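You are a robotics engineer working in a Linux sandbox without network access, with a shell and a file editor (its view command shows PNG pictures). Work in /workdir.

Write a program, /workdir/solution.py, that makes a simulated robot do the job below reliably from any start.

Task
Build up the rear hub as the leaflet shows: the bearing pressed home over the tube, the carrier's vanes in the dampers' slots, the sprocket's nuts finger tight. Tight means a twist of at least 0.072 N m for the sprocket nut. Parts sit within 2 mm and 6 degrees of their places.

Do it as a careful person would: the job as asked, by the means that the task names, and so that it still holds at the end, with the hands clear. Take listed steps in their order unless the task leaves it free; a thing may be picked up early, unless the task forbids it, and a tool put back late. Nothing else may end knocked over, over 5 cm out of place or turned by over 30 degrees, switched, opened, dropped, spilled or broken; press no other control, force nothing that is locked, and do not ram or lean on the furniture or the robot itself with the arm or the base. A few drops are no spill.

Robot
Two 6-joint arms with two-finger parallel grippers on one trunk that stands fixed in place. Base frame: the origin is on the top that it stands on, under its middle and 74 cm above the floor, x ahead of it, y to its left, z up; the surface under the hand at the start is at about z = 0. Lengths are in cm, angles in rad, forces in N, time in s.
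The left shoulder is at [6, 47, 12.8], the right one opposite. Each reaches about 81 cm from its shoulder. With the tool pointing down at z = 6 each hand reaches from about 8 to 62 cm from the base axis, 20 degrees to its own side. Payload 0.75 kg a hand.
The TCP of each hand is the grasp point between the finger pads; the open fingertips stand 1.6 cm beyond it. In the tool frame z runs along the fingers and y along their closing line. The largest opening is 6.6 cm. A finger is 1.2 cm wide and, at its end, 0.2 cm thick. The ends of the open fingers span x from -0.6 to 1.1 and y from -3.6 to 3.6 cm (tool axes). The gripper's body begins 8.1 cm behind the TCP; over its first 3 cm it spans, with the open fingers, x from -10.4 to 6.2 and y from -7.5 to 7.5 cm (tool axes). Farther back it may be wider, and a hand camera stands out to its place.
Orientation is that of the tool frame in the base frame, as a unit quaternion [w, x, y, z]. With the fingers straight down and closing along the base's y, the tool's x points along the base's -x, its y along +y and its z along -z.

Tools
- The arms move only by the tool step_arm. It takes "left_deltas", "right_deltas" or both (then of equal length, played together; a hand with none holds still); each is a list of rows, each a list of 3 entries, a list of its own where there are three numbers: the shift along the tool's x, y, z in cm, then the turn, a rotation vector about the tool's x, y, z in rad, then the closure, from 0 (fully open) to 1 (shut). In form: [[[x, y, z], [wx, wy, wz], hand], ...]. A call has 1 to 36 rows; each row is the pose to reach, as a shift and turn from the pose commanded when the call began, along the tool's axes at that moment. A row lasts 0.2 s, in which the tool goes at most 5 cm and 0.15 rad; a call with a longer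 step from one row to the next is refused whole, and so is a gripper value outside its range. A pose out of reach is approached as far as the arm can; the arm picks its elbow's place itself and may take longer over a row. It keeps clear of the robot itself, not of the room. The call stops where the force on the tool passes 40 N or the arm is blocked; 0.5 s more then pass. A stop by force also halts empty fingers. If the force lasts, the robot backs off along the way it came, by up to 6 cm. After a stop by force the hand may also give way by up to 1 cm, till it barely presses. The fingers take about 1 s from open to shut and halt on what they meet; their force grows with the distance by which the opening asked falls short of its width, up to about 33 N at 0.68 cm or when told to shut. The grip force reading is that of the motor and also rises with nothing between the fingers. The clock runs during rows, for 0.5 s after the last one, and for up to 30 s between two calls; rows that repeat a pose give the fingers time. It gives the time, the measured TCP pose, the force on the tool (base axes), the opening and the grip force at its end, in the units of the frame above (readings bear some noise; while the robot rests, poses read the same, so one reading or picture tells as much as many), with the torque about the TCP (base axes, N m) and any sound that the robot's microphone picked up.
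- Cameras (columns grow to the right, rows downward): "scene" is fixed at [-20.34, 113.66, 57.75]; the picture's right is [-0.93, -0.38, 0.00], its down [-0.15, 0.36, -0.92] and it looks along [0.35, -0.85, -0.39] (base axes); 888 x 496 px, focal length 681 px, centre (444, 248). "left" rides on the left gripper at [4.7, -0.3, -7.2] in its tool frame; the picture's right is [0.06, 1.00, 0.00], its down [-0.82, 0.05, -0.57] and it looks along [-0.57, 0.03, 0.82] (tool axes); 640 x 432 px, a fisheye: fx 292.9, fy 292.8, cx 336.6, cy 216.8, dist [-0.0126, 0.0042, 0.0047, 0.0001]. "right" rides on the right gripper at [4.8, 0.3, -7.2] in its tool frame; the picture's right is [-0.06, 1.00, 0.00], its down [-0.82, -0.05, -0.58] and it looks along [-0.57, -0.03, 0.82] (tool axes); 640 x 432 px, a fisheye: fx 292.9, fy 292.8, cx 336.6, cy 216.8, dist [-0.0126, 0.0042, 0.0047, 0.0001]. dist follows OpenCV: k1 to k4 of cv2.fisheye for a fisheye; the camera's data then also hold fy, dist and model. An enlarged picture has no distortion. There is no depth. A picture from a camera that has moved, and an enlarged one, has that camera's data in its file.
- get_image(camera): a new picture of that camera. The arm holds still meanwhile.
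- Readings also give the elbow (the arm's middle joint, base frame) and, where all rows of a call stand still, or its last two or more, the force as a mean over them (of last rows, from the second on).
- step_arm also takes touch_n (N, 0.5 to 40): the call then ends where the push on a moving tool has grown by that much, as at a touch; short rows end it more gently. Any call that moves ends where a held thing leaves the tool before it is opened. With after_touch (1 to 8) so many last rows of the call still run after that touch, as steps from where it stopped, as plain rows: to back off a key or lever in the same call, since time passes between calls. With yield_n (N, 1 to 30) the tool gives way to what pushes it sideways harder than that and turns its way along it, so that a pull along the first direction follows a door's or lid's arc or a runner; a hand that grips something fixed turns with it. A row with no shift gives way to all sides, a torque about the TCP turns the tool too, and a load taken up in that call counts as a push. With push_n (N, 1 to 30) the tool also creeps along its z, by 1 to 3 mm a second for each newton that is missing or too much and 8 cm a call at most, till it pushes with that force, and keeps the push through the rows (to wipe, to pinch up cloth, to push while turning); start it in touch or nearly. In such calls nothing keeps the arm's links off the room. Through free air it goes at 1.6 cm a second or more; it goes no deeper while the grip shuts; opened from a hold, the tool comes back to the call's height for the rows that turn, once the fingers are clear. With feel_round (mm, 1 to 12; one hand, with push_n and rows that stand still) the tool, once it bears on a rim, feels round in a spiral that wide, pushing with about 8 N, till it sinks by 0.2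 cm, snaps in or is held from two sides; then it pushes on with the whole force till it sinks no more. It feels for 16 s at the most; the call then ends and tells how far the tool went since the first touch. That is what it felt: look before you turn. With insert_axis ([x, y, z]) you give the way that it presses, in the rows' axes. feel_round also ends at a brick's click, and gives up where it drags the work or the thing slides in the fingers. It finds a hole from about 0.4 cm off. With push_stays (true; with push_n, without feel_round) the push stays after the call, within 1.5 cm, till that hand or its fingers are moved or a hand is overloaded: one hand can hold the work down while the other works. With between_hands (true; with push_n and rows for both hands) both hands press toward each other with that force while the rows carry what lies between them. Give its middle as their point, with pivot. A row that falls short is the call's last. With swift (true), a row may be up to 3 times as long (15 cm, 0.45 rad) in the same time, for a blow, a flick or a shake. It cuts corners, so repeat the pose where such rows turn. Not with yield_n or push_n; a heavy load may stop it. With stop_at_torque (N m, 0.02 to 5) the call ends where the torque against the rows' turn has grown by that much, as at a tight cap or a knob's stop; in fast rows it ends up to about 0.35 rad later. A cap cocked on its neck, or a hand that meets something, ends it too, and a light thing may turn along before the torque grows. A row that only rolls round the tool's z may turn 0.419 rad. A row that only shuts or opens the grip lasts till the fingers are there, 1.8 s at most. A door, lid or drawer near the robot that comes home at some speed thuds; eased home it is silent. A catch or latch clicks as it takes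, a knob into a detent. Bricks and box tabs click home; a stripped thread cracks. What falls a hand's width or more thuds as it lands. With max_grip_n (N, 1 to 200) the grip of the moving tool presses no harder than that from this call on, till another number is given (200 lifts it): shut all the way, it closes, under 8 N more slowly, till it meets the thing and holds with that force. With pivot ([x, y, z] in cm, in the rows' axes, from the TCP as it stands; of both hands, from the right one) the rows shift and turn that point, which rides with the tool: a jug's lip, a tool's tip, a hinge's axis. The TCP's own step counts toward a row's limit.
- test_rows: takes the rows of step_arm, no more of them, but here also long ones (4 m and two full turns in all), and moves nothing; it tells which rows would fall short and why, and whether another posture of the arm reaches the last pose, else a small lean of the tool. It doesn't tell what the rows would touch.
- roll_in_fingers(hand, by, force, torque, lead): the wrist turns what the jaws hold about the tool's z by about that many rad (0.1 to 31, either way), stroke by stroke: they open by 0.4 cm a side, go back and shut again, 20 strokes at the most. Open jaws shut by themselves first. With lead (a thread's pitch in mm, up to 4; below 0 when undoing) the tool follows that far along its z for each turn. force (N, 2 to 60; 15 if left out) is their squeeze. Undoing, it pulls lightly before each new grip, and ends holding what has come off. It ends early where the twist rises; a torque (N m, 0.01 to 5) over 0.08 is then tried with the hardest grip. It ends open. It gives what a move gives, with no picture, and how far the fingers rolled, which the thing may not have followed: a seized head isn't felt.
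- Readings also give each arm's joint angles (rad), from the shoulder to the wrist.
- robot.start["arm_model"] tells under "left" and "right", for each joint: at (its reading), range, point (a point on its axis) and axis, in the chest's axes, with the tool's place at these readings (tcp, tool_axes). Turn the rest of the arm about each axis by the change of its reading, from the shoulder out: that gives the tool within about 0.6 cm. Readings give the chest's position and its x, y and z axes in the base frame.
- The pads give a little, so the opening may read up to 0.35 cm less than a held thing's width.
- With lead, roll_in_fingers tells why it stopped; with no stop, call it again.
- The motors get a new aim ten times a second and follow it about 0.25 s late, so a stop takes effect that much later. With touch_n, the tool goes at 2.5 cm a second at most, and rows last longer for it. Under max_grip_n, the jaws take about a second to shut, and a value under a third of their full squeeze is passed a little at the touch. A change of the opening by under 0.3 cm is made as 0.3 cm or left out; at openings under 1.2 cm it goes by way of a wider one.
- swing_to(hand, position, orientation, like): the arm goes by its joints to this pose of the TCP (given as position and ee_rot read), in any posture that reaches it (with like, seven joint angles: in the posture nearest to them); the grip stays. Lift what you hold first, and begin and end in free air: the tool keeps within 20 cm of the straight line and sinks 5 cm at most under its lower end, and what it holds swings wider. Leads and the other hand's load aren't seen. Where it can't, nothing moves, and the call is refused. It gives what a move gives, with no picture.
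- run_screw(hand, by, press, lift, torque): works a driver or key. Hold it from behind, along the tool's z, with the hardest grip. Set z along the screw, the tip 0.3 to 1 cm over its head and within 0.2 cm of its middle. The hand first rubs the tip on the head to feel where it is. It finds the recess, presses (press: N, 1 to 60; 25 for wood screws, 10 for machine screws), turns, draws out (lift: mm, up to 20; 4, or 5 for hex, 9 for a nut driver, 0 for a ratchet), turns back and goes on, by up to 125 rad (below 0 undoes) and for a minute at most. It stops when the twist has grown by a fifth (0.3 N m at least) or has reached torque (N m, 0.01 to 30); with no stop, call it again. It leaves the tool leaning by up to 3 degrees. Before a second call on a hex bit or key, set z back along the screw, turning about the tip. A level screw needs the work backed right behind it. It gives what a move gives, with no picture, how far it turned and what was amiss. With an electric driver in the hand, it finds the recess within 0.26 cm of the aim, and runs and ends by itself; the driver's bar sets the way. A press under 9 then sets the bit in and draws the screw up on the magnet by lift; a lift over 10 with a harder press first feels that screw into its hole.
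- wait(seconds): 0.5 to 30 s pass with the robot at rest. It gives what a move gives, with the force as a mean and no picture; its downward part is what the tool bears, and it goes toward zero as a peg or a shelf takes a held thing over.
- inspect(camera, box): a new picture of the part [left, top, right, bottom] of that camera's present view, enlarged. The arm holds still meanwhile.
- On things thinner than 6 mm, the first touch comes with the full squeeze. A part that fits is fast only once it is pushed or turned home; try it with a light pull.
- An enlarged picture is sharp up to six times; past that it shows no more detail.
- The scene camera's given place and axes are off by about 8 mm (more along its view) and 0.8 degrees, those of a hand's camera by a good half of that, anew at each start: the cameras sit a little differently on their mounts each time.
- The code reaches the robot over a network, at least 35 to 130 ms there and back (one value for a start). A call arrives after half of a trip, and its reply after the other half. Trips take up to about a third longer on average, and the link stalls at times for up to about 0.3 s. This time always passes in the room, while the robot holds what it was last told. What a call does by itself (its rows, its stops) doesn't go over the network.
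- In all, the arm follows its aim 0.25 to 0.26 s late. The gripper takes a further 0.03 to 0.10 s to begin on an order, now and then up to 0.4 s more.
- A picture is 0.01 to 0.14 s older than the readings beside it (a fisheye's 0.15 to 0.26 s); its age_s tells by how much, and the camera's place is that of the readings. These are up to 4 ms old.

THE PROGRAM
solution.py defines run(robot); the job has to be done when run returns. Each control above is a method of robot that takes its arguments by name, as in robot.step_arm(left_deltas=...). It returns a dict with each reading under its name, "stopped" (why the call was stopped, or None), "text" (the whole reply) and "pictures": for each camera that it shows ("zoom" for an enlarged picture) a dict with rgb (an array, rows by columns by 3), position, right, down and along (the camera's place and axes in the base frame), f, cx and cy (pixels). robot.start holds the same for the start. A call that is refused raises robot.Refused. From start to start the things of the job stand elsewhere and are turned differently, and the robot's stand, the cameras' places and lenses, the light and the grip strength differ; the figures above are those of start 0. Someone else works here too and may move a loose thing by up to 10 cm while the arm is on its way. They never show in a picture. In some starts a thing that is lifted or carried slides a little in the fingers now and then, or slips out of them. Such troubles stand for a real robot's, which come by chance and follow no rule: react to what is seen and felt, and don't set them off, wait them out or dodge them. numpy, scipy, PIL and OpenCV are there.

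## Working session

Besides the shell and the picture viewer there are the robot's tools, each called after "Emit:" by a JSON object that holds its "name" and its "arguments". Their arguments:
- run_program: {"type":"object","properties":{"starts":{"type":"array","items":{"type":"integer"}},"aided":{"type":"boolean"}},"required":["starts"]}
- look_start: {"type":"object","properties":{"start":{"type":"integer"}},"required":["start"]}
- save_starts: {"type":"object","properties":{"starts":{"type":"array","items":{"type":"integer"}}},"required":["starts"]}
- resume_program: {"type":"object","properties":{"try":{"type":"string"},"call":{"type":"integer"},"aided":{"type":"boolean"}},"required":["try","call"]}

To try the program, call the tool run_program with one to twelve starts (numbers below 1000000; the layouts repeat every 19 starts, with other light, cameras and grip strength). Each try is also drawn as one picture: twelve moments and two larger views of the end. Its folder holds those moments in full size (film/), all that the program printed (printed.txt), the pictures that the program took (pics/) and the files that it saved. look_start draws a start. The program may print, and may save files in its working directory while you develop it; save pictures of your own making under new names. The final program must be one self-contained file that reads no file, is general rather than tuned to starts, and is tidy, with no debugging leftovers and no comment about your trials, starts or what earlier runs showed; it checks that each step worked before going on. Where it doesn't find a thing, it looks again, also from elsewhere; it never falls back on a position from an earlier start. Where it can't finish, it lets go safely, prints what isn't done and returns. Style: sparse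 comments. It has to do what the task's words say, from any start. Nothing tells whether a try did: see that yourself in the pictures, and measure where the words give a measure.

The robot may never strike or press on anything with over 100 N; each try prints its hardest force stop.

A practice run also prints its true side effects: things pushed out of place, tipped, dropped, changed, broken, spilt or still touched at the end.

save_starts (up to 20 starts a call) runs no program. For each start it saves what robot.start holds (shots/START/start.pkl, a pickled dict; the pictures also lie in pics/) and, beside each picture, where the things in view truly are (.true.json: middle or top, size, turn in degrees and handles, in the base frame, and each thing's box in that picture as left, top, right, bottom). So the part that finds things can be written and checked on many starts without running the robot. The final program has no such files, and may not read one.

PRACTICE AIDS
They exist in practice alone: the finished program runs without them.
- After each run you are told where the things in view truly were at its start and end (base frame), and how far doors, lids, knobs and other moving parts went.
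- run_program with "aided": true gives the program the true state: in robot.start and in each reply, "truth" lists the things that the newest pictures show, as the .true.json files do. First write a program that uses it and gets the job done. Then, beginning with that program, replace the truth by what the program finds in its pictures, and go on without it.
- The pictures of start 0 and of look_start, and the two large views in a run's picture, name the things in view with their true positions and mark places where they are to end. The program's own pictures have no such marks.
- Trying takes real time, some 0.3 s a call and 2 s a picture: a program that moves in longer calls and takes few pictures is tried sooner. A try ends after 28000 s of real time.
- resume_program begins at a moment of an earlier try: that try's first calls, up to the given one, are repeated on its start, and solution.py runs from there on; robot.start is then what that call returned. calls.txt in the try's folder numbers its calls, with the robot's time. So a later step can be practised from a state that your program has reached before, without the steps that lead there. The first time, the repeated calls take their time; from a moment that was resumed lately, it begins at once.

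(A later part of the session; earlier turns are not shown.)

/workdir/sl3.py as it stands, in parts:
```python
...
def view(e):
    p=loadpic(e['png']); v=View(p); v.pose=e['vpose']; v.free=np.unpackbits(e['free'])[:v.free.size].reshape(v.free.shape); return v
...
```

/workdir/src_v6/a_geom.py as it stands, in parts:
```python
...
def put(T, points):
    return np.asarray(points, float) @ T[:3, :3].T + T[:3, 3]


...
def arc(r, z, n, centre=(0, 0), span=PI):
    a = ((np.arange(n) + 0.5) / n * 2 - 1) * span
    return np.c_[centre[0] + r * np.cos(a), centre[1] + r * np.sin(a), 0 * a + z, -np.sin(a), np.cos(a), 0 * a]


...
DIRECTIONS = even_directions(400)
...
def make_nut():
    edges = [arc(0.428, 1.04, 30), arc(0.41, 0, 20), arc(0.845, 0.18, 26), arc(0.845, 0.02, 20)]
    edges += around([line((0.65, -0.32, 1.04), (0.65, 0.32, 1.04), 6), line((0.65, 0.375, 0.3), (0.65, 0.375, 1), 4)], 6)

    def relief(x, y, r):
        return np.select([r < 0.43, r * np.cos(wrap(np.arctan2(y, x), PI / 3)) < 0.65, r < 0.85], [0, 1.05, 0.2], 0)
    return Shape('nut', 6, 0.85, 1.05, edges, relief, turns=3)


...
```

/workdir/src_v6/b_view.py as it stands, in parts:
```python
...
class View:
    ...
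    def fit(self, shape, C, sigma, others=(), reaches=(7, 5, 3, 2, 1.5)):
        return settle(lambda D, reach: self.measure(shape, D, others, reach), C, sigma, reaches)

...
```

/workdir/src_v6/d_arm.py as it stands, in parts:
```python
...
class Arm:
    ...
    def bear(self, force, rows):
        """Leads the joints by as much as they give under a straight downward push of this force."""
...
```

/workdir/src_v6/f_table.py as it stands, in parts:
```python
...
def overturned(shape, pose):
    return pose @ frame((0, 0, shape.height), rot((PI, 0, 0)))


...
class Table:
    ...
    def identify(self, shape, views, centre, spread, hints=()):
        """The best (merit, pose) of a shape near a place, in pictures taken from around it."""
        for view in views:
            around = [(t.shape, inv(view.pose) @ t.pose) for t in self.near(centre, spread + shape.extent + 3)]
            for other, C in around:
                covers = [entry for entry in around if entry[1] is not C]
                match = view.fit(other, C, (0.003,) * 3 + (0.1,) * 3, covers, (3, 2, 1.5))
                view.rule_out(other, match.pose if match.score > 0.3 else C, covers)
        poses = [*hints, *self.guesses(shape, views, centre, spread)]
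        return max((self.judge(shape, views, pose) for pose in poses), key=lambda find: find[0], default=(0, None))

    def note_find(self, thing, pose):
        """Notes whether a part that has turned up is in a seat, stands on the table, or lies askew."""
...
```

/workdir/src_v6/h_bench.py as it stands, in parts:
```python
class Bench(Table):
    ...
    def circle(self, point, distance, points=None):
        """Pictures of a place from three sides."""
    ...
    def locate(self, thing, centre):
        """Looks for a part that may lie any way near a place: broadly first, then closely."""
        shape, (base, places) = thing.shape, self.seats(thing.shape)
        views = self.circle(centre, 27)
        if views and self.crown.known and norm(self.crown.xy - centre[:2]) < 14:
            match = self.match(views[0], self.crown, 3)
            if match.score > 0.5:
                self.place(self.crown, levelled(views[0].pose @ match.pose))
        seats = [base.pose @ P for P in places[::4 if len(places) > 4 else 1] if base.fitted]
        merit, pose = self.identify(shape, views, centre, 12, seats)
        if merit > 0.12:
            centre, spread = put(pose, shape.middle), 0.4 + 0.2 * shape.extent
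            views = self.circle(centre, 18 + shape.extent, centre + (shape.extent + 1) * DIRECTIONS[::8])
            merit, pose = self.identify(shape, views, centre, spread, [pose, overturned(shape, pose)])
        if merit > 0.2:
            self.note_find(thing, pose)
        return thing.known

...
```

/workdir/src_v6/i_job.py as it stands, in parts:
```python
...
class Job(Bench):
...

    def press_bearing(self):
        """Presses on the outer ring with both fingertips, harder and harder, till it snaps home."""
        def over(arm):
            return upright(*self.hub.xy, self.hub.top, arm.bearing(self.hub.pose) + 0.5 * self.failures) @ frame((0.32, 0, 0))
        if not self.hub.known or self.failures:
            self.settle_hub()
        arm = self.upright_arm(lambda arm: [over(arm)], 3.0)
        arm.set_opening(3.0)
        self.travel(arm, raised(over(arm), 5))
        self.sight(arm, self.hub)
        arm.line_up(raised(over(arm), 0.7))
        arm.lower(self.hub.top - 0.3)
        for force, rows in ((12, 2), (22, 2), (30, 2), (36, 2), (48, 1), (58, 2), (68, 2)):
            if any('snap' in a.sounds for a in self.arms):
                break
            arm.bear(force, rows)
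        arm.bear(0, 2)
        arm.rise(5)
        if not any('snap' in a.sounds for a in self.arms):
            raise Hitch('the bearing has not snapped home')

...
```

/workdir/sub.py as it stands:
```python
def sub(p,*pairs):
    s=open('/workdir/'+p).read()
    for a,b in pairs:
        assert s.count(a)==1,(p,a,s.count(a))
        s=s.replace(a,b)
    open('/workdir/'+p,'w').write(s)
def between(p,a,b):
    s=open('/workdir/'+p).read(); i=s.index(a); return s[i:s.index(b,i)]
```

```bash
cd /workdir && cat src/b_view.py src/c_kin.py
```

```text
# ---------------------------------------------------------------- pictures

class View:
    """One picture. Poses in it are in the camera's frame; `told` is where the camera is said to be."""

    def __init__(self, picture):
        self.size = np.array(picture['rgb'].shape[1::-1])
        self.f = np.array([picture['f'], picture.get('fy', picture['f'])])
        self.centre = np.array([picture['cx'], picture['cy']]) - 0.5
        self.dist = picture['dist'] if picture.get('model') == 'fisheye' else None
        U, _, V = np.linalg.svd(np.array([picture['right'], picture['down'], picture['along']]).T)
        self.told = self.pose = frame(picture['position'], U @ V)
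        tone = np.sqrt(picture['rgb'].astype(np.float32))
        tone = cv2.GaussianBlur(tone * float(180 / max(np.percentile(tone[::8, ::8], 75), 6)), (0, 0), 0.9)
        self.marked = (cv2.Sobel(tone, -1, 1, 0) ** 2 + cv2.Sobel(tone, -1, 0, 1) ** 2).sum(2) > 60 ** 2
        self.tone, self.free = (100 * tone).astype(np.uint16), np.ones(tone.shape[:2], np.uint8)
        if self.dist is not None:
            v, u = np.indices(self.free.shape)
            self.free[np.hypot(u - self.centre[0], v - self.centre[1]) > 1.06 * self.f[0]] = 0

    def pixels(self, P):
        if self.dist is None:
            return P[..., :2] / np.maximum(P[..., 2:], 0.1) * self.f + self.centre
        r = norm(P[..., :2], axis=-1, keepdims=True) + 1e-9
        theta = np.minimum(np.arctan2(r, P[..., 2:]), 1.5)
        return P[..., :2] / r * theta * np.polyval([*self.dist[::-1], 1], theta ** 2) * self.f + self.centre

    def rays(self, uv):
        xy = (np.asarray(uv, float) - self.centre) / self.f
        if self.dist is not None:
            r = theta = norm(xy, axis=-1, keepdims=True) + 1e-9
            for _ in range(4):
                theta = r / np.polyval([*self.dist[::-1], 1], theta ** 2)
            return np.concatenate([xy / r * np.sin(theta), np.cos(theta)], -1)
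        return np.concatenate([xy, np.ones_like(xy[..., :1])], -1)

    def shows(self, uv):
        i = np.clip(np.rint(uv).astype(int), 0, self.size - 1)
        return (uv > 3).all(-1) & (uv < self.size - 4).all(-1) & (self.free[i[..., 1], i[..., 0]] > 0)

    def area(self, points, margin=0):
        """The pixels that the hull of these points covers."""
        mask, points = np.zeros_like(self.free), points[points[:, 2] > 0.5]
        if len(points) > 2:
            hull = cv2.convexHull(np.clip(self.pixels(points), -3000, 3000).astype(np.int32))
            cv2.fillConvexPoly(mask, hull, 1)
            cv2.polylines(mask, [hull], True, 1, 2 * margin + 1)
        return mask > 0

    def block(self, points):
        self.free[self.area(points, 3)] = 0

    def rule_out(self, shape, C, others):
        """Masks the edges of a known shape, so that no other can claim them."""
        E = self.unhidden(shape, C, shape.samples(inv(C)[:3, 3]), others)
        dashes = put(C, E[:, None, :3] + E[:, None, 3:] * np.array([[-1], [1]]) * min(0.3, shape.radius / 8))
        cv2.polylines(self.free, np.rint(self.pixels(dashes)).clip(-3000, 3000).astype(np.int32), False, 0, 3)

    def marks(self, points):
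        """How many pixels of sharp edges show within the hull of these points; the bare table has next to none."""
        return int((self.area(points) & self.marked & (self.free > 0)).sum())

    def busy(self, points, radius):
        """Whether sharp edges show within a radius of each of these points of the base frame."""
        P = put(inv(self.pose), points)
        uv = self.pixels(P)
        u, v = np.clip(uv.astype(int), 0, self.size - 1).T
        away = cv2.distanceTransform((~self.marked | (self.free == 0)).astype(np.uint8), cv2.DIST_L2, 3)
        return self.shows(uv) & (away[v, u] * P[:, 2] < radius * self.f[0])

    def clues(self, z, step, least):
        """The squares of a level grid in which the picture shows something."""
        rays = self.rays(np.argwhere(self.marked & (self.free > 0))[:, ::-1]) @ self.pose[:3, :3].T
        rays, eye = rays[rays[:, 2] < -0.6 * norm(rays, axis=1)], self.pose[:3, 3]
        squares = np.rint((eye[:2] + rays[:, :2] * (z - eye[2]) / rays[:, 2:]) / step) @ (1, 1j)
        squares, counts = np.unique(squares, return_counts=True)
        return [(s.real * step, s.imag * step) for s in squares[counts >= least]]

    @staticmethod
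    def unhidden(shape, C, E, others):
        for other, D in [(shape, C), *others]:
            E = E[~other.hides(put(inv(D) @ C, E[:, :3]), inv(D)[:3, 3])]
        return E

    def outline(self, shape, C, others=()):
        """The visible edge samples of a shape at C: places on the shape, pixels, unit normals."""
        E = shape.samples(inv(C)[:3, 3])
        E = self.unhidden(shape, C, E[self.shows(self.pixels(put(C, E[:, :3])))], others)
        uv = self.pixels(put(C, E[:, :3]))
        t = self.pixels(put(C, E[:, :3] + 0.01 * E[:, 3:])) - uv
        t /= norm(t, axis=1)[:, None] + 1e-12
        return E[:, :3], uv, t[:, ::-1] * (-1, 1)

    def edges(self, uv, normal, reach):
        """For each sample, how far along its normal the likeliest edge lies, and how strong it is."""
        k = np.arange(-int(2 * reach + 2), int(2 * reach + 2) + 1.0)
        profile = 0
        for side in (-1.5, 0, 1.5):
            q = uv[:, None] + normal[:, None] * k[:, None] + side * normal[:, None, ::-1] * (1, -1)
            profile = profile + cv2.remap(self.tone, q.astype(np.float32), None, cv2.INTER_LINEAR,
                                          borderMode=cv2.BORDER_REPLICATE) / np.float32(300)
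        g = norm(profile[:, 2:] - profile[:, :-2], axis=2)
        a, b, c, k = g[:, :-2], g[:, 1:-1], g[:, 2:], k[2:-2]
        merit = np.minimum(b, 25) ** 0.7 * ((b > a) & (b >= c)) * np.exp(-0.5 * (k / reach) ** 2)
        i, j = np.arange(len(g)), merit.argmax(1)
        a, b, c = a[i, j], b[i, j], c[i, j]
        shift = k[j] + np.clip(0.5 * (a - c) / np.minimum(a - 2 * b + c, -1e-6), -1, 1)
        return shift, np.clip((b - 3) / 9, 0, 1) * (merit[i, j] > 0)

    def measure(self, shape, C, others, reach):
        """For each sample that shows: how it moves with a turn and shift of the shape, and its edge's offset and strength."""
        P, uv, normal = self.outline(shape, C, others)
        if not len(P):
            return np.zeros((0, 8))
        g = np.stack([((self.pixels(put(C, P + 0.01 * e)) - uv) * normal).sum(1) / 0.01 for e in np.eye(3)], 1)
        return np.column_stack([np.cross(P, g), g, *self.edges(uv, normal, reach)])

    def fit(self, shape, C, sigma, others=(), reaches=(7, 5, 3, 2, 1.5)):
        return settle(lambda D, reach: self.measure(shape, D, others, reach), C, sigma, reaches)

    def seek(self, shape, C, spread, turns=(0.0,), others=(), count=2):
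        """The likeliest poses within `spread` of C, found by sliding the outline over the picture seen square on."""
        eye = inv(C)[:3, 3]
        cell = max(min(0.2, shape.radius / 11), norm(eye) / self.f[0], spread / 170)
        n, outlines = int(np.ceil(spread / cell)), []
        for turn in turns:
            T = upright(yaw=turn)
            E = self.unhidden(shape, C @ T, shape.samples(put(inv(T), eye)), others)
            ends = [put(T, P) - eye for P in (E[:, :3], E[:, :3] + 0.01 * E[:, 3:])]
            a, b = (eye[:2] + P[:, :2] * (shape.level - eye[2]) / np.minimum(P[:, 2:], -1) for P in ends)
            near = norm(a, axis=1) < shape.radius + 2 * shape.height + 3
            outlines.append(np.c_[edge_kind(b - a), np.rint(a / cell).astype(int)][near])
        m = max(abs(outline[:, 1:]).max(initial=1) for outline in outlines)
        maps = self.edge_maps(C @ upright(z=shape.level), cell, n + m)
        votes = np.zeros((len(turns), 2 * n + 1, 2 * n + 1), np.float32)
        for tally, outline in zip(votes, outlines):
            for kind, u, v in outline + (0, m, m):
                tally += maps[kind, v:v + 2 * n + 1, u:u + 2 * n + 1]
            tally /= len(outline) + 5
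        best, found = votes.max(0), []
        for _ in range(count):
            v, u = np.unravel_index(best.argmax(), best.shape)
            found.append(C @ upright((u - n) * cell, (v - n) * cell, 0, turns[votes[:, v, u].argmax()]))
            cv2.circle(best, (int(u), int(v)), max(3, int(min(spread / 5, shape.radius / 2) / cell)), -1e6, -1)
        return found

    def votes(self, shape, spots):
        """How well the edges of a shape show, for each of its attitudes (rows) and each spot for its middle (columns)."""
        spots = put(inv(self.pose), spots)
        centre = (spots.min(0) + spots.max(0)) / 2
        C, distance = frame(centre, tipping(-centre)), norm(centre)

        def cells(P):
            return np.rint(P[..., :2] / (1 - P[..., 2:] / distance) / shape.grain).astype(int)
        R = (self.pose @ C)[:3, :3].T @ shape.attitudes
        E = shape.aspects[(R[:, 2] @ DIRECTIONS.T).argmax(1)]
        outlines, along = cells(E[..., :3] @ R.transpose(0, 2, 1)), E[..., 3:] @ R.transpose(0, 2, 1)
        places, which = np.unique(cells(put(inv(C), spots)), axis=0, return_inverse=True)
        m, n = abs(outlines).max(), abs(places).max()
        maps = self.edge_maps(C, shape.grain, n + m, 3)
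        patches = np.array([maps[:, v:v + 2 * m + 1, u:u + 2 * m + 1].ravel() for u, v in places + n], np.float32)
        index = np.ravel_multi_index((edge_kind(along), outlines[..., 1] + m, outlines[..., 0] + m), (8, 2 * m + 1, 2 * m + 1))
        picks = sparse.csr_matrix((np.ones(index.size, np.float32), index.ravel(), np.arange(len(R) + 1) * index.shape[1]),
                                  (len(R), patches.shape[1]))
        return (picks @ (100 * patches.T)).astype(np.int16)[:, which.ravel()]

    def edge_maps(self, C, cell, n, fine=1):
        """How clearly an edge of each of eight directions shows, over a square of the plane of C."""
        size = (2 * n + 1) * fine
        steps = (np.arange(2 * size) + 0.5 - size) * cell / fine / 2
        uv = self.pixels(C[:3, 3] + steps[:, None, None] * C[:3, 1] + steps[:, None] * C[:3, 0]).astype(np.float32)
        flat, free = (cv2.resize(cv2.remap(image, uv, None, cv2.INTER_LINEAR), (size, size), interpolation=cv2.INTER_AREA)
                      for image in (self.tone, self.free.astype(np.float32)))
        gx, gy = cv2.Sobel(flat, cv2.CV_32F, 1, 0) / 800, cv2.Sobel(flat, cv2.CV_32F, 0, 1) / 800
        xx, xy, yy = (gx * gx).sum(2), (gx * gy).sum(2), (gy * gy).sum(2)
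        power = np.array([xx * c * c + 2 * xy * c * s + yy * s * s for c, s in polar(1, np.arange(8) * PI / 8).T.tolist()])
        top = power.max(0) + 1e-6
        maps = (power / top) ** 2 / (1 + 5 / np.sqrt(top)) * (free > 0.99)
        maps = maps.reshape(8, 2 * n + 1, fine, 2 * n + 1, fine).max((2, 4))
        return np.array([cv2.GaussianBlur(m, (0, 0), 0.7) for m in maps - 0.7 * maps.mean(0)])


class Match:
    def __init__(self, pose, score, samples, info):
        self.pose, self.score, self.samples, self.info = pose, score, samples, info


def settle(measure, expected, sigma, reaches):
    """Settles a shape's edges on those of the pictures, with `expected` +- `sigma` as what is known before."""
    sigma = np.diag(sigma) if np.ndim(sigma) == 1 else sigma
    pose, prior = expected, inv(sigma @ sigma.T)
    for reach in reaches:
        rows = measure(pose, reach)
        if len(rows) < 12:
            return Match(pose, 0.0, 0, prior * 0)
        J, shift, strength, step, known = rows[:, :6], rows[:, 6], rows[:, 7], np.zeros(6), offset(pose, expected)
        for scale in (1.0, 0.6, 0.35, 0.3):
            w = strength / (1 + ((shift - J @ step) / (scale * reach)) ** 2) / (0.25 + 0.004 * len(rows))
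            info = J.T @ (J * w[:, None])
            step = np.linalg.solve(info + prior, J.T @ (w * shift) + prior @ known)
        pose = pose @ nudge(step)
    agree = strength * np.exp(-0.5 * ((shift - J @ step) / 0.9) ** 2)
    return Match(pose, float(agree.mean()), len(rows), info)


# ---------------------------------------------------------------- the arms
# A "hand" frame has its origin between the fingertips, z up along the fingers, x away from the camera.

TIP = frame((0, 0, 1.6), np.diag([-1.0, 1.0, -1.0]))


def about_y(a):
    c, s = np.cos(a), np.sin(a)
    return np.array([[c, 0, s], [0, 1, 0], [-s, 0, c]])


def about_z(a):
    c, s = np.cos(a), np.sin(a)
    return np.array([[c, -s, 0], [s, c, 0], [0, 0, 1]])


def leaning(angle, towards=0.0):
    """The fingers point that far from straight down, towards a heading."""
    return frame(R=about_z(towards) @ about_y(-angle) @ about_z(-towards))


def finger_edges(width):
    edges = []
    for s in (-1, 1):
        y = width / 2 - 0.01
        edges += [line((-0.72, s * y, 0), (0.08, s * y, 0), 10),
                  line((0.216, s * (y + 0.01), 0.1), (1.453, s * (y + 0.357), 3.5), 24),
                  line((-0.861, s * (y + 0.259), 0.2), (-1.323, s * (y + 1.273), 2.5), 20)]
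    return Shape('fingers', 1, 1.5, 0.0, edges)


def finger_body(width, side):
    corners = [(-0.9, 0, 0), (0.2, 0, 0), (-0.9, 0.2, 0), (0.2, 0.2, 0), (2.2, 0.55, 5.5), (-1.3, 0.3, 2.5),
               (-1.4, 1.35, 2.5), (-1.9, 2.9, 5.5), (-1.9, 0.55, 5.5), (2.2, 3.5, 5.5)]
    return (np.array(corners) + (0, width / 2, 0)) * (1, side, 1)


class Linkage:
    """Joints: waist, upper arm from upright, elbow, forearm roll, wrist bend, wrist roll."""
    LOW = np.array([-2.9, -1.2, 0.5, -1.5, 0.25, -2.85])
    HIGH = np.array([2.9, 1.35, 2.85, 1.5, 2.13, 2.85])

    def __init__(self, model, chest):
        points = np.array(model['point'])
        self.shoulder = points[1] + chest
        self.upper, self.fore = norm(points[3] - points[1]), norm(points[5] - points[3])
        self.palm = norm(model['tcp'] - points[5]) + TIP[2, 3]

    def hand(self, q):
        waist = about_z(q[0])
        fore = waist @ about_y(q[1] + q[2])
        R = fore @ about_z(q[3]) @ about_y(q[4]) @ about_z(q[5])
        p = self.upper * (waist @ about_y(q[1]))[:, 2] + self.fore * fore[:, 2] + self.palm * R[:, 2]
        return frame(self.shoulder + p, R @ TIP[:3, :3])

    def joints(self, H):
        w = H[:3, 3] + self.palm * H[:3, 2] - self.shoulder
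        a, b = self.upper, self.fore
        elbow = np.arccos(np.clip((w @ w - a * a - b * b) / (2 * a * b), -1, 1))
        waist = np.arctan2(w[1], w[0])
        upper = np.arctan2(norm(w[:2]), w[2]) - np.arctan2(b * np.sin(elbow), a + b * np.cos(elbow))
        R = (about_z(waist) @ about_y(upper + elbow)).T @ H[:3, :3] @ TIP[:3, :3]
        return np.array([waist, upper, elbow, np.arctan2(R[1, 2], R[0, 2]), np.arccos(np.clip(R[2, 2], -1, 1)),
                         np.arctan2(R[2, 1], -R[2, 0])])

    def course(self, H):
        """Bearing, range and height from the shoulder, then lean and twist: blends of these stay in reach."""
        d = H[:3, 3] - self.shoulder
        bearing = np.arctan2(d[1], d[0])
        R = about_z(-bearing) @ H[:3, :3]
        lean = np.array([-R[1, 2], R[0, 2], 0]) / np.sinc(tilt(R) / PI)
        return np.array([bearing, norm(d[:2]), d[2], lean[0], lean[1], heading(rot(-lean) @ R)])

    def on_course(self, c):
        return frame(self.shoulder + (*polar(c[1], c[0]), c[2]), about_z(c[0]) @ rot((c[3], c[4], 0)) @ about_z(c[5]))
```

```bash
cd /workdir && cat src/d_arm.py src/e_cal.py src/g_grips.py
```

```text
class Hitch(Exception):
    """Something didn't go as planned, and the step has to be tried afresh."""


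class Unclear(Hitch):
    """A picture doesn't show how a part sits in the fingers."""


class Missing(Hitch):
    """A search of the whole table has not found a part."""


class Arm:
    """One arm, steered by where its hand truly is: the joints' zero errors and their play are allowed for."""
    PLAY = np.array([2.5, 12, 7.5, 2, 2, 2]) / 1000
    STIFFNESS = np.array([400, 370, 250, 100, 100, 100])
    OPEN = 6.6

    def __init__(self, robot, side):
        self.robot, self.side = robot, side
        self.links = Linkage(robot.start['arm_model'][side], robot.start['chest position'])
        self.zero, self.slack, self.closure = np.zeros(6), np.zeros(6), 0.0
        self.load = self.grip = self.held = None
        self.parked, self.sounds = False, ''
        self.note(robot.start)
        self.lens = View(robot.start['pictures'][side])
        self.mount = self.nominal_mount = inv(self.hand) @ self.lens.told
        self.finger_matches = []

    def note(self, reply):
        w, x, y, z = reply[self.side + '_ee_rot']
        tool = frame(reply[self.side + '_position'], Rotation.from_quat([x, y, z, w]).as_matrix())
        self.q = self.links.joints(tool @ TIP)
        self.width, self.push = reply[self.side + '_width'], reply[self.side + '_contact_force'][2]
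        self.twist, self.stopped = reply[self.side + '_moment'][2], reply.get('stopped')
        self.sounds += str(reply.get('heard') or '')

    @property
    def hand(self):
        return self.links.hand(self.q + self.zero)

    @property
    def height(self):
        return self.hand[2, 3]

    @property
    def hold(self):
        """The grip as it is now, with any sliding of the load."""
        return Grip(inv(self.held), self.grip.width, self.grip.opening)

    def camera(self, q):
        return self.links.hand(q + self.zero) @ self.mount

    def reaches(self, H):
        q = self.links.joints(H) - self.zero
        return bool(((q > self.links.LOW) & (q < self.links.HIGH)).all())

    def bearing(self, T):
        return np.arctan2(*(T[:2, 3] - self.links.shoulder[:2])[::-1])

    def span(self, T):
        return norm(T[:2, 3] - self.links.shoulder[:2])

    def aloft(self, inward, span, lean=0.0):
        """A pose high over the table, swung that far from straight ahead towards the other arm."""
        return self.links.on_course([-np.sign(self.links.shoulder[1]) * inward, span, 11.5, 0, -lean, 0])

    def path(self, start, goal, pace):
        a, b = self.links.course(start), self.links.course(goal)
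        d = b - a
        travel = norm([d[0] * max(a[1], b[1]), d[1], d[2]])
        turn = norm(d[3:5]) + abs(d[0] + d[5])
        n = max(travel / pace, turn / 0.13)
        ramp = np.r_[0.35, 0.7] if n > 3 else np.zeros(0)
        steps = np.r_[ramp, np.ones(int(np.ceil(max(n - 2 * ramp.sum(), 1)))), ramp[::-1]]
        return [self.links.on_course(a + d * t) for t in np.cumsum(steps) / steps.sum()]

    def send(self, rows, may_stop=False, **options):
        rows = [[list(map(float, r[3:])), list(map(float, r[:3])), float(self.closure)] for r in rows]
        self.note(self.robot.step_arm(**{self.side + '_deltas': rows}, **options))
        if self.stopped:
            self.slack = np.zeros(6)
        if self.load and self.width < max(self.grip.width - 0.6, self.grip.width / 2):
            lost, self.load = self.load, None
            lost.lose(self.hand @ self.held)
            raise Hitch(f'the {lost.shape.name} slipped out of the fingers')
        if self.stopped and not may_stop:
            raise Hitch(self.stopped)

    def follow(self, poses, hold=1):
        """Plays hand poses as rows, each joint being led by its play in the direction that it moves."""
        poses = list(poses)
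        while poses:
            before = latest = self.q
            slack, rows = self.slack, []
            origin = last = self.links.hand(before + slack) @ TIP
            while poses and len(rows) < 28:
                aim = self.links.joints(poses.pop(0)) - self.zero
                moves = abs(aim - latest) > self.PLAY / 5 + 0.0005
                slack, latest = np.where(moves, np.sign(aim - latest) * self.PLAY, slack), np.where(moves, aim, latest)
                step = offset(last, self.links.hand(aim + slack) @ TIP)
                n = int(max(norm(step[:3]) / 0.145, norm(step[3:]) / 4.7)) + 1
                rows += [offset(origin, last @ nudge(step * (k + 1) / n)) for k in range(n)]
                last = last @ nudge(step)
            self.send((rows + rows[-1:] * hold)[:36])
            moved = abs(self.q - before) > 0.003
            self.slack = np.where(moved, slack, np.clip(aim + slack - self.q, -self.PLAY, self.PLAY))

    def move(self, *goals, pace=4.0, hold=1):
        poses = [self.hand]
        for goal in goals:
            poses += self.path(poses[-1], goal, pace)
        self.follow(poses[1:], hold)

    def rise(self, dz, pace=1.5, along=UP):
        self.move(raised(self.hand, dz, along), pace=pace)

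    def line_up(self, goal, point=(0, 0, 0), along=UP):
        """Comes down to just over the goal, so that every large joint ends turning one way, and trims the rest."""
        self.move(frame((*polar(0.65, self.bearing(goal) + PI / 2), 0)) @ raised(goal, 2.6, along), pace=3, hold=0)
        self.move(raised(goal, 1.7, along), raised(goal, 0.7, along), pace=0.5)
        for trims in range(7):
            H = self.hand
            here = put(H, point)
            over = here[2] - put(goal, point)[2]
            miss = put(raised(goal, over, along), point) - here
            if norm(miss) < 0.05 and over < 0.45 or trims == 6:
                break
            bend = np.clip(miss[:2] @ polar(1, self.bearing(H)), -0.15, 0.15) / self.links.palm
            trimmed = frame(here + miss) @ leaning(bend, self.bearing(H)) @ frame(-here) @ H
            self.move(raised(trimmed, -0.4 * max(over, 0), along), pace=0.5)
        if norm(miss) > 0.25:
            raise Hitch('the hand does not get to its place')

    def lower(self, z, step=0.45, along=UP):
        """Goes down to a height in short steps, and stops early where it touches something."""
        least = self.push
        for _ in range(int((self.height - z) / step) + 6):
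            left = self.height - z
            if left < 0.08 or self.push > least + 3.5:
                return
            least = min(least + 0.7, self.push)
            self.rise(-min(step, left - 0.1 * (left > 0.4)), 0.4, along)

    def bear(self, force, rows):
        """Leads the joints by as much as they give under a straight downward push of this force."""
        before, slack, tip = self.q, self.slack, self.links.hand(self.q)[2, 3]
        levers = np.array([tip - self.links.hand(before + 1e-4 * e)[2, 3] for e in np.eye(6)]) * 100
        lead = force * levers / self.STIFFNESS
        origin = self.links.hand(before + slack) @ TIP
        aims = [before + slack + (lead - slack) * min(k / rows, 1) for k in range(1, rows + 3)]
        self.send([offset(origin, self.links.hand(aim) @ TIP) for aim in aims], may_stop=True)
        if not self.stopped:
            self.slack = lead + before - self.q

    def drag(self, goal):
        """Works the hand level to a place, against the friction of what it grips, and lets go."""
        for _ in range(3):
            H = self.hand
            rest = (goal - H)[:3, 3] * (1, 1, 0)
            if norm(rest) < 0.5:
                break
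            parts = np.linspace(0, 1, min(int(norm(rest) / 0.7) + 2, 35))
            aims = [self.links.joints(frame(t * rest) @ H) - self.zero + self.slack for t in (*parts[1:], 1)]
            origin = self.links.hand(self.q + self.slack) @ TIP
            self.send([offset(origin, self.links.hand(aim) @ TIP) for aim in aims])
            self.slack = aims[-1] - self.q
        before = self.q
        self.jaws(self.grip.opening)
        self.slack += before - self.q
        self.bear(0, 3)

    def ease(self, goal):
        """Takes the weight of what the hand grips, sets it down at a pose close by, and lets go."""
        self.bear(-6.5, 3)
        self.slack = np.zeros(6)
        for _ in range(3):
            self.move(raised(goal, 0.22), pace=0.5)
            if apart(goal, self.hand) < 0.05:
                break
        self.move(goal, pace=0.5)
        self.jaws(self.grip.opening)

    def feel_round(self):
        """Bearing lightly on a rim, circles till the held part sinks."""
        down = -(self.hand @ TIP)[2, :3]
        self.send([np.zeros(6)] * 2, may_stop=True, push_n=5, feel_round=3, insert_axis=down.tolist())

    def roll(self, angle, pace, sink=0.0, **options):
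        n = int(abs(angle) / pace) + 1
        self.send([np.r_[0, 0, angle, 0, 0, sink] * min(k / n, 1) for k in range(1, n + 3)], **options)

    def set_opening(self, width):
        self.closure = np.clip(1 - width / self.OPEN, 0, 1)

    def jaws(self, width):
        self.set_opening(width)
        self.send([np.zeros(6)])

    def pinch(self, grip, sure=True):
        """Shuts the fingers, and again a little higher if they surely met something else; True if the width is right."""
        leeway = np.clip(0.1 * grip.width, 0.12, 0.2) if sure else 0.4
        self.jaws(0)
        if sure and self.width > grip.width + leeway:
            self.jaws(grip.opening)
            self.rise(0.18)
            self.jaws(0)
        return abs(self.width - grip.width) < leeway

    def look(self, points=None, box=(176, 0, 496, 320)):
        """An enlarged picture, of these places if any are given, with the fingers masked."""
        if points is not None:
            uv = self.lens.pixels(put(inv(self.camera(self.q)), points))
            low, high = uv.min(0), uv.max(0)
            half = np.clip((high - low).max() / 2, 54, 214)
            middle = np.clip((low + high) / 2, half, self.lens.size - half)
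            box = [*(middle - half), *(middle + half)]
        view = View(self.robot.inspect(camera=self.side, box=[int(v) for v in box])['pictures']['zoom'])
        view.arm, view.q, view.pose = self, self.q, self.camera(self.q)
        view.load = self.load and (self.load.shape, inv(self.mount) @ self.held)
        for side in (-1, 1) if self.finger_matches else ():
            view.block(put(inv(self.mount), finger_body(self.width, side)))
        return view

    def find_mount(self):
        """Finds how the camera sits on the hand from pictures of the fingers."""
        views = []
        for width in (1.0, 3.6, self.OPEN):
            self.jaws(width)
            views.append((self.look(box=(186, 70, 486, 370)), finger_edges(self.width)))
        view, shape = views[1]
        starts = [C for depth in (-1.4, -0.7, 0, 0.7, 1.4)
                  for C in view.seek(shape, frame((0, 0, depth)) @ inv(self.nominal_mount), 1.6)]
        tries = [[v.fit(s, C, [0.015] * 3 + [0.5] * 3, reaches=(12, 8, 5, 3, 2, 1.5)) for v, s in views]
                 for C in starts]
        best = max(tries, key=lambda matches: sum(m.score for m in matches))
        if min(m.score for m in best) < 0.45:
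            raise Hitch('the fingers do not show clearly')
        info = sum(m.info for m in best) + np.diag([4e3] * 3 + [1] * 3)
        pull = sum(m.info @ offset(best[1].pose, m.pose) for m in best)
        self.mount, self.finger_matches = inv(best[1].pose @ nudge(np.linalg.solve(info, pull))), best


def weight(info, turn, shift):
    """Root of a match's information, capped by what the shapes and the arm's model are good for."""
    covariance = inv(info + 1e-6 * np.eye(6)) + np.diag([turn ** 2] * 3 + [shift ** 2] * 3)
    return np.linalg.cholesky(inv(covariance)).T


def calibrate(arms, sightings):
    """Finds the joints' zero errors and the cameras' mounts from (view, thing, match) of things at rest.

    Returns the sightings that agree with the result."""
    things = list({id(t): t for _, t, _ in sightings}.values())
    rests = [t.pose for t in things]
    usual = np.r_[0.012, 0.005, 0.005, 0.045, 0.045, 0.045, [0.009] * 3, 0.5, 0.5, 1.0]
    weights = [weight(m.info, 0.002, 0.03) for _, _, m in sightings]
    finger_weights = [[weight(m.info, 0.003, 0.03) for m in arm.finger_matches] for arm in arms]

    def misfit(x):
        out = []
        for arm, own, roots in zip(arms, x[:12 * len(arms)].reshape(-1, 12), finger_weights):
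            arm.zero, arm.mount = own[:6], arm.nominal_mount @ nudge(own[6:])
            out += [own / usual] + [W @ offset(m.pose, inv(arm.mount)) for m, W in zip(arm.finger_matches, roots)]
        for thing, rest, own in zip(things, rests, x[12 * len(arms):].reshape(-1, 3)):
            thing.pose = rest @ upright(own[0], own[1], 0, own[2])
        for (view, thing, match), W in zip(sightings, weights):
            miss = offset(match.pose, inv(view.arm.camera(view.q)) @ thing.pose)
            miss[2] = wrap(miss[2], 2 * PI / thing.shape.fold)
            out.append(W @ miss)
        return np.concatenate(out)

    x = np.concatenate([np.r_[arm.zero, offset(arm.nominal_mount, arm.mount)] for arm in arms]
                       + [np.zeros(3 * len(things))])
    x = least_squares(misfit, x, loss='soft_l1', x_scale='jac', max_nfev=25).x
    x = least_squares(misfit, x, loss='cauchy', f_scale=2.5, x_scale='jac', max_nfev=15).x
    misses = norm(misfit(x)[-6 * len(sightings):].reshape(-1, 6), axis=1)
    return [sighting for sighting, miss in zip(sightings, misses) if miss < 9]


# ---------------------------------------------------------------- handling

RAIL = np.array([(x, y, h) for x in (-3.2, 2.4) for y in (-7.5, -3.7, 0, 3.7, 7.5) for h in (8, 10.5)])
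HOUSING = np.array([(-6.4, y, h) for y in (-1.2, 1.2) for h in (7.7, 10.3)]
                   + [(x, y, h) for x in (6, 11.5) for y in (-2.3, 2.3) for h in (9.7, 15.5)]
                   + [(x, y, h) for x in (-3.3, 3.3) for y in (-3.3, 3.3) for h in (16, 24)])
FINGER = np.array([(x, y, h) for h in (0, 0.3, 0.7, 1.2, 1.8, 2.6, 3.6, 4.8, 6) for y in (0.1 * h, 0.2 + 0.48 * h)
                   for x in (-min(0.75 + 0.6 * h, 0.85 + 0.22 * h), -0.3, 0.13 + 0.38 * h)])


def hand_points(width):
    finger = FINGER + (0, width / 2, 0)
    return np.vstack([RAIL, HOUSING, finger, finger * (1, -1, 1)])


def slant(H):
    """The way up, per unit of height, that keeps between the open fingers."""
    along = UP - H[:3, 1] * H[2, 1]
    return along / max(along[2], 0.3)


class Grip:
    """A way to hold a part: the hand's pose in the part's frame, the width held and the opening to come with."""

    def __init__(self, pose, width, opening, cost=0.0):
        self.pose, self.width, self.opening, self.cost = pose, width, opening, cost


@cache
def upright_grips(shape):
    """Grips on a standing part that also serve for fitting it."""
    jaws = {
        TUBE: [(upright(z=3.4), 1.55, 3.4, 0)],
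        BEARING: [(upright(z=0.55), 3.55, 5.2, 0)],
        DAMPER: [entry for s in (-1, 1) for flip in (0, PI) for entry in (
            (upright(-0.14, 1.72 * s, 1.55, 0.443 * s + PI / 2 + flip), 2.98, 4.8, 0),
            (upright(0.42, 2.15 * s, 1.7, flip), 3.05, 3.8, 3))],
        CARRIER: [(upright(z=3.35, yaw=k * PI / 12), 3.5, 5.0, 0) for k in range(6)],
        SPROCKET: [(upright(3.46, 0, 0.2, s * PI / 2), 1.15, 2.0, 0) for s in (-1, 1)],
        NUT: [(upright(z=0.42, yaw=PI / 2), NUT_FLATS, 2.8, 0)],
        HUB: [(upright(z=6.2, yaw=k * PI / 12), 4.7, 6.4, 0) for k in range(6)]
        + [(upright(6.1, 0, 5.1, s * PI / 2), 0.55, 2.2, 3) for s in (-1, 1)],
    }[shape]
    return [Grip(T @ leaning(lean) @ frame((0.2 if shape is NUT else 0.25, 0, 0)), width, opening, cost + 4 * abs(lean))
            for T, width, opening, cost in jaws for lean in (0, 0.15, -0.15, 0.3, -0.3, 0.5, -0.5, 0.7)]


@cache
def all_round_grips(shape):
    """Grips from every side, for a part that lies askew."""
    def faces(x, y, z):
        return frame((x, y, z), rot((PI / 2, 0, 0)))
    jaws = {
        TUBE: [(upright(z=z), 1.55, 0) for z in (1.1, 2.4, 3.7)] + [(faces(0, 0, 2.4), 4.7, 3)],
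        BEARING: [(upright(z=0.6), 3.55, 0), (faces(1.2, 0, 0.6), 1.1, 2)],
        DAMPER: [entry for s in (-1, 1) for entry in (
            (upright(-0.14, 1.72 * s, 1.5, 0.443 * s + PI / 2), 2.98, 0), (upright(0.42, 2.15 * s, 1.5), 3.05, 2),
            (faces(0.1, 1.7 * s, 1.2), 2.3, 1), (faces(0.4, 2.7 * s, 1.2), 2.3, 2))],
        CARRIER: [(upright(z=3.9, yaw=k * PI / 12), 3.47, 0) for k in range(6)]
        + [(upright(3.5, 0, 0.6), 0.7, 3), (faces(4.2, 4.2, 1.45), 1.6, 3), (faces(5.5, 2.3, 1.45), 1.6, 3)],
        SPROCKET: [(upright(3.46, 0, 0.3, PI / 2), 1.12, 0), (faces(6.4, 0, 0.3), 0.5, 3), (faces(4.3, 4.3, 0.3), 0.5, 3)],
        NUT: [(upright(z=0.7, yaw=PI / 2), NUT_FLATS, 0), (upright(z=0.45), 1.55, 1), (upright(z=0.2, yaw=PI / 2), 1.6, 2),
              (faces(0, 0, 0.52), 0.95, 2)],
    }[shape]
    grips = [Grip(T @ leaning(lean) @ upright(0, 0, -depth, flip) @ frame((0.28, 0, 0)), width, width + gape,
                  cost + 2 * (0.6 - depth) + 1.5 * (1.4 - gape))
             for T, width, cost in jaws for lean in np.arange(24) * PI / 12 for flip in (0, PI)
             for depth in (0.6, 0.25, -0.1) for gape in (1.4, 0.8)]
    return [grip for grip in grips if shape.gap(put(grip.pose, hand_points(grip.width + 0.15))).min() > -0.06
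            and shape.gap(put(grip.pose, hand_points(grip.opening))).min() > 0.15]
```

```bash
cd /workdir && cat d1.py d2.py ev.py sub.py xdrop.py sm.sh; ls runs | tail -30
```

```text
from st import *
from rp import view_at
run='036_start252'; job=state(run,13)
vs=[view_at(job,run,c) for c in (743,745,747)]
pose=frame((30.97,-1.6,9.53),rot((0,0,np.radians(-163.3)))@rot((PI,0,0)))
for t in job.loose(): t.known=False
m,pose=job.identify(NUT,vs,put(pose,NUT.middle),0.6,[pose]); print(m,pose[:3,3],NUT.detail)
ims=[]
for v in vs:
    own=[(t.shape,inv(v.pose)@t.pose) for t in job.near(pose[:3,3],6)]
    mm=v.fit(NUT,inv(v.pose)@pose,(0.01,)*3+(0.08,)*3,own,(3,2,1.5)); rows=v.measure(NUT,mm.pose,own,1.5)
    print(mm.score,mm.samples,rows[:,7].mean(),np.abs(rows[:,6]).mean())
    im=overlay(v,[(NUT,mm.pose)]); im[v.free==0]//=2; ims.append(im[160:500,130:540].repeat(2,0).repeat(2,1))
pts=put(pose,NUT.edges[:,:3]); print('room',np.minimum(job.gap(pts),pts[:,2]).min())
cv2.imwrite('tmp/o.png',np.hstack(ims))
import re,glob
for f in sorted(glob.glob('runs/03[1-9]_*/trace.txt')):
    L=[l for l in open(f) if ' identify ' in l]; out=[]
    for k,l in enumerate(L):
        m=re.search(r'identify (\w+) (\d) \[.*\] (\S+) -> (\S+) .*tilt (\S+)\)\', \'(?:true d\((\S+) (\S+)\) z\[(\S+), (\S+)\].*tilt (\d+))?',l)
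        if not m: continue
        ok=m[6] is not None and abs(float(m[6]))+abs(float(m[7]))<1.6
        s='%s%s'%(m[4],'' if ok else '*')
        if m[3]=='12.0': out.append('%s:%s %s'%(l.split()[0],m[1][:4],s))
        elif out: out[-1]+='/'+s+('(t%s)'%m[10] if ok and int(m[10])>5 else '')
    if out and '252' not in f: print(f[5:17],' | '.join(out))
from dd import *
import sys,time
exec(open('vt.py').read().split("def cases")[1].split("def aspects")[0].join(['def cases','']))
def table(e,extra):
    tb=Table([]); tb.things=[]
    for nm,p,f in e['known']:
        p=upright(*p[:3,3]) if nm=='stand' else p; t=Thing(SH[nm],p[2,3],p); t.fitted=f; tb.things.append(t)
    for s,p in extra: t=Thing(s,0,p); t.askew=True; tb.things.append(t)
    return tb
def run(i):
    n,k,s,e,tb,T,p=CASES[i]; V=[mkview(d) for d in e['views'][:3]]; t=time.time()
    R=[tb.identify(s,V,np.r_[p,4],12)]
    ok=[norm(put(P,s.middle)-put(T,s.middle))<0.5 and angle(s,P,T)<(0.6 if s is NUT else 0.2) for m,P in R]
    g=next((m for (m,P),o in zip(R,ok) if o),-9); b=next(((m,norm(put(P,s.middle)-put(T,s.middle)),np.degrees(angle(s,P,T))) for (m,P),o in zip(R,ok) if not o),(-9,0,0))
    far=next((m for m,P in R if norm(put(P,s.middle)-put(T,s.middle))>max(1,s.extent/2)),-9)
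    return '%s %d:%d %s good %.2f x%d bad %.2f(%.1fcm %.0fdeg) far %.2f t%.0f %.0fs'%(s.name[:4],n,k,'OK ' if ok and ok[0] else 'BAD',g,sum(ok),*b,far,np.degrees(tilt(T)),time.time()-t)
if __name__=='__main__':
    import multiprocessing as mp
    CASES=list(cases(sys.argv[1:]))
    print('\n'.join(sorted(mp.Pool(2).map(run,range(len(CASES)),1))))
def sub(p,*pairs):
    s=open('/workdir/'+p).read()
    for a,b in pairs:
        assert s.count(a)==1,(p,a,s.count(a))
        s=s.replace(a,b)
    open('/workdir/'+p,'w').write(s)
def between(p,a,b):
    s=open('/workdir/'+p).read(); i=s.index(a); return s[i:s.index(b,i)]

# ---- practice only: lets go of the load at random moments, to exercise the recovery code
_follow = Arm.follow; _rng = []; _drops = Counter()
def _follow2(self, poses, hold=1):
    poses = list(poses)
    if not _rng: _rng.append(np.random.default_rng(int(abs(_R.start['left_position'][0] * 1e4 + _R.start['pictures']['scene']['position'][0] * 1e6)) + _SEED))
    rng = _rng[0]
    if self.load and len(poses) > 1 and sum(_drops.values()) < 6 and _drops[self.load.shape.name] < 2:
        p = {'nut': 0.05, 'damper': 0.035}.get(self.load.shape.name, 0.1) * (2 if len(poses) > 6 else 0.6)
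        if rng.random() < p:
            k = rng.integers(1, len(poses) + 1); _follow(self, poses[:k], 0); _drops[self.load.shape.name] += 1
            T_('!! HITCH forced drop', self.load.shape.name, fmt(self.hand @ self.held), 'hub dist %.1f' % apart(self.hand @ self.held, _J.hub.pose))
            self.jaws(self.width + 0.7); self.send([np.zeros(6)] * 2); self.jaws(0)
            poses = poses[k:]
    _follow(self, poses, hold)
Arm.follow = _follow2; _SEED = 0
#!/bin/bash
# sm.sh RUNNO: hitches per start
for d in runs/$1_start*; do echo "== ${d#runs/} $(grep -c . $d/calls.txt) calls; $(grep -i 'not done' $d/printed.txt | cut -c1-200)"; grep -E "HITCH|FIND|PLAY" $d/trace.txt | sed 's/!! HITCH//; s/; the commanded.*//; s/(the readings.*//; s/  */ /g' | cut -c1-110 | head -${2:-25}; done
034_start241
034_start242
034_start243
034_start244
034_start245
034_start246
035_start229
035_start231
035_start233
035_start235
035_start236
035_start237
035_start238
035_start239
035_start240
035_start242
035_start243
035_start246
036_start247
036_start249
036_start251
036_start252
036_start253
036_start254
036_start255
036_start256
036_start258
036_start259
036_start260
036_start261
```

```bash
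cd /workdir && cat > /tmp/e1.py <<'EOF'
from sub import *
sub('src/a_geom.py',("arc(0.428, 1.04, 30), arc(0.41, 0, 20)","arc(0.428, 1.04, 30), arc(0.428, 0, 20)"))
sub('src/f_table.py',("match = view.fit(other, C, (0.003,) * 3 + (0.1,) * 3, covers, (3, 2, 1.5))","match = view.fit(other, C, (0.003,) * 3 + (0.15,) * 3, covers)"))
sub('src/h_bench.py',(between('src/h_bench.py',"        merit, pose = self.identify(shape, views, centre, 12, seats)","        return thing.known"),
'''        broad, pose = self.identify(shape, views, centre, 12, seats)
        if broad > 0.12:
            centre, spread = put(pose, shape.middle), 0.4 + 0.2 * shape.extent
            views = self.circle(centre, 18 + shape.extent, centre + max(shape.extent + 1, 3.5) * DIRECTIONS[::8])
            close, pose = self.identify(shape, views, centre, spread, [pose, overturned(shape, pose)])
            if close > max(0.1, min(0.2, 0.34 - broad)):
                self.note_find(thing, pose)
'''))
sub('src/i_job.py',("        for force, rows in ((12, 2), (22, 2), (30, 2), (36, 2), (48, 1), (58, 2), (68, 2)):\n            if any('snap' in a.sounds for a in self.arms):\n                break\n            arm.bear(force, rows)\n",
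"        for force in (12, 22, 30, 36, 47, 57)[:4 + self.failures // 2]:\n            if not self.heard('snap'):\n                arm.bear(force, 2)\n"),
("        if not any('snap' in a.sounds for a in self.arms):\n","        if not self.heard('snap'):\n"),
("    def press_bearing(self):","    def heard(self, sound):\n        return any(sound in arm.sounds for arm in self.arms)\n\n    def press_bearing(self):"))
EOF
PYTHONPATH=. python3 /tmp/e1.py && python3 d1.py && grep -n "bear" runs/036_start252/trace.txt | head -40
```

```text
0.21485672642808995 [30.98  -1.589  9.551] 156
0.5584706841695818 96 0.8472561513578208 0.974032784971314
0.4839914750139167 94 0.6902620939815298 0.9991441438843972
0.5486312720120885 88 0.8536170204066568 1.0930485616852013
room 0.15675550282258555
52: 182    bear 0 z 5.80 [0.4, -0.1, 0.7]  
64: 209    feel z 5.82 : it sank and bears again, or is held from two sides; the commanded pose is now t
67: 212 STEP 2 insert ['bearing'] t 0
68: 212  GRASP bearing left (26.70 16.58 0.00 | -0.0 tilt 0.0) span 37 cost 0.0 q5 -0.2 w 3.55/5.2 tilt 0
69: 215    match l bearing 0.71 n172 [0.18 0.32 -0.00 deg | 0.02 -0.03 0.02] true d(0.7 -0.0) z[0.0, 1.2] yaw 0 tilt 0
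77: 240    match l bearing 0.65 n173 [-0.12 0.15 -0.00 deg | 0.06 0.09 0.25] true d(0.7 -0.0) z[6.0, 7.2] yaw 0 tilt 0
78: 240 STEP 3 press_bearing [] t 0
81: 249    bear 12 z 7.26 [0.8, -2.8, 11.8]  
82: 250    bear 22 z 7.26 [1.7, -4.0, 21.1]  
83: 251    bear 30 z 7.25 [2.6, -5.2, 25.0]  
84: 252    bear 36 z 7.25 [2.4, -5.5, 31.9]  
85: 253    bear 48 z 7.29 [-0.6, 0.5, 5.0]  stopped in row 3 (left hand): the force on the tool passed its limit at 42 N (the readings
86: 254    bear 58 z 7.29 [-0.2, 0.2, 5.4]  stopped in row 4 (left hand): the force on the tool passed its limit at 50 N (the readings
87: 255    bear 68 z 7.29 [-0.5, -1.0, 4.5]  stopped in row 4 (left hand): the force on the tool passed its limit at 56 N (the readings
88: 256    bear 0 z 7.30 [0.7, -1.2, 3.7]  
89: 257 !! HITCH the bearing has not snapped home
93: 265    bear 12 z 7.33 [-0.8, 0.1, 9.8]  
94: 266    bear 22 z 7.24 [0.1, -1.1, 18.4] snap 
95: 267    bear 0 z 7.26 [-0.4, 0.0, 2.1] snap 
138: 370    feel z 7.03 : it sank and bears again, or is held from two sides; the commanded pose is now t
162: 432    feel z 8.62  it sank and bears again, or is held from two sides; the commanded pose is now th
181: 473    bear 0 z 9.67 [-0.5, 0.3, -0.2] snap 
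220: 570    bear 0 z 9.56 [-1.2, 2.2, -0.8] snap 
246: 644    bear 0 z 9.36 [1.2, 0.9, -0.6]  
```

```bash
cd /workdir && awk '$1>=290 && $1<=440' runs/036_start256/trace.txt | cut -c1-190 | head -60
```

```text
 291    held 0.22/0.73 slid 0.01 [1.07 -0.14 -0.11 deg | 0.05 0.18 0.03] w 3.45 true d(-0.1 0.1) z[7.3, 12.0] yaw -0 tilt 1
 295    lower left 0.03 push -3.2
 295    let go (23.49 -0.69 5.43 | 6.2 tilt 0.6) hand tilt 1
 298    match r carrier 0.64 n318 [-0.22 -0.44 -0.23 deg | 0.02 -0.03 -0.08] true d(-0.2 0.2) z[5.4, 10.0] yaw -0 tilt 0
 298 STEP 9 insert ['sprocket'] t 0
 298  GRASP sprocket left (39.66 15.97 2.20 | 0.0 tilt 0.0) span 46 cost 0.0 q5 -0.7 w 1.15/2.0 tilt 0
 301    match l sprocket 0.83 n350 [0.05 0.05 0.06 deg | 0.02 -0.03 0.01] true d(-0.2 0.1) z[2.2, 2.8] yaw -0 tilt 0
 307    lower left 0.05 push 0.6
 308    grasped w 1.15 push 4.4 [0.00 0.00 0.00 deg | 0.00 0.00 -0.02]
 310 !! HITCH forced drop sprocket (37.67 12.76 8.46 | 76.0 tilt 0.4) hub dist 19.5
 313 !! HITCH the sprocket slipped out of the fingers
 315  LOOK FOR sprocket
 321    identify sprocket 3 [37.8 12.6  4. ] 12.0 -> 0.13 ('(50.37 3.94 5.83 | 17.7 tilt 57.7)', 'true d(-13.2 8.4) z[2.2, 2.8] yaw -31 tilt 0')
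 327    identify sprocket 3 [50.6  3.9  6. ] 1.9 -> -0.02 ('(50.22 2.38 6.57 | 17.1 tilt 60.0)', 'true d(-13.1 9.9) z[2.2, 2.8] yaw -30 tilt 0')
 364    stock 18 missing ['sprocket']
 371    identify sprocket 3 [35. 10.  2.] 12.0 -> 0.51 ('(37.59 12.21 2.23 | 77.0 tilt 0.1)', 'true d(-0.2 0.1) z[2.2, 2.8] yaw -0 tilt 0')
 377    identify sprocket 3 [37.6 12.2  2.5] 1.9 -> 0.57 ('(37.57 12.20 2.24 | 77.1 tilt 0.1)', 'true d(-0.2 0.1) z[2.2, 2.8] yaw -0 tilt 0')
 377    FIND sprocket askew  (37.57 12.20 2.24 | 77.1 tilt 0.1)
 377  GRASP sprocket left (37.57 12.20 2.24 | 77.1 tilt 0.1) span 47 cost 0.7 q5 -0.7 w 1.12/2.5 tilt 0
 379    match l sprocket 0.80 n366 [0.06 -0.03 -0.00 deg | 0.03 0.01 -0.03] true d(-0.2 0.1) z[2.2, 2.8] yaw -0 tilt 0
 384    lower left 0.06 push 0.9
 385    grasped w 1.15 push 5.4 [0.00 0.00 0.00 deg | 0.00 -0.04 0.05]
 386  SET DOWN sprocket
 388    held 0.81/0.81 slid 0.20 [0.16 -0.59 0.85 deg | 0.03 -0.03 -0.03] w 1.15 true d(-0.2 0.1) z[2.9, 4.1] yaw 0 tilt 2
 395    lower left 0.27 push 9.6
 395    let go (46.10 33.90 -0.02 | -111.6 tilt 0.2) hand tilt 1
 397    lane (array([23.482, -0.644]), array([23.482, -0.644])) []
 397  GRASP sprocket left (46.10 33.90 0.00 | -111.6 tilt 0.0) span 42 cost 0.0 q5 -0.0 w 1.15/2.0 tilt 0
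 399    match l sprocket 0.85 n361 [-0.07 -0.03 0.10 deg | -0.03 -0.01 -0.02] true d(-0.2 0.1) z[0.0, 0.6] yaw -0 tilt 0
 405    lower left 0.05 push 2.0
 406    grasped w 1.15 push 6.6 [0.00 0.00 0.00 deg | 0.00 -0.06 -0.00]
 408 !! HITCH forced drop sprocket (44.69 28.68 4.57 | -119.3 tilt 0.5) hub dist 36.2
 411 !! HITCH the sprocket slipped out of the fingers
 413  LOOK FOR sprocket
 419    identify sprocket 3 [44.9 28.6  4. ] 12.0 -> 0.07 ('(55.95 19.76 6.27 | 22.3 tilt 65.0)', 'true d(-11.4 9.3) z[0.0, 0.6] yaw 38 tilt 0')
```

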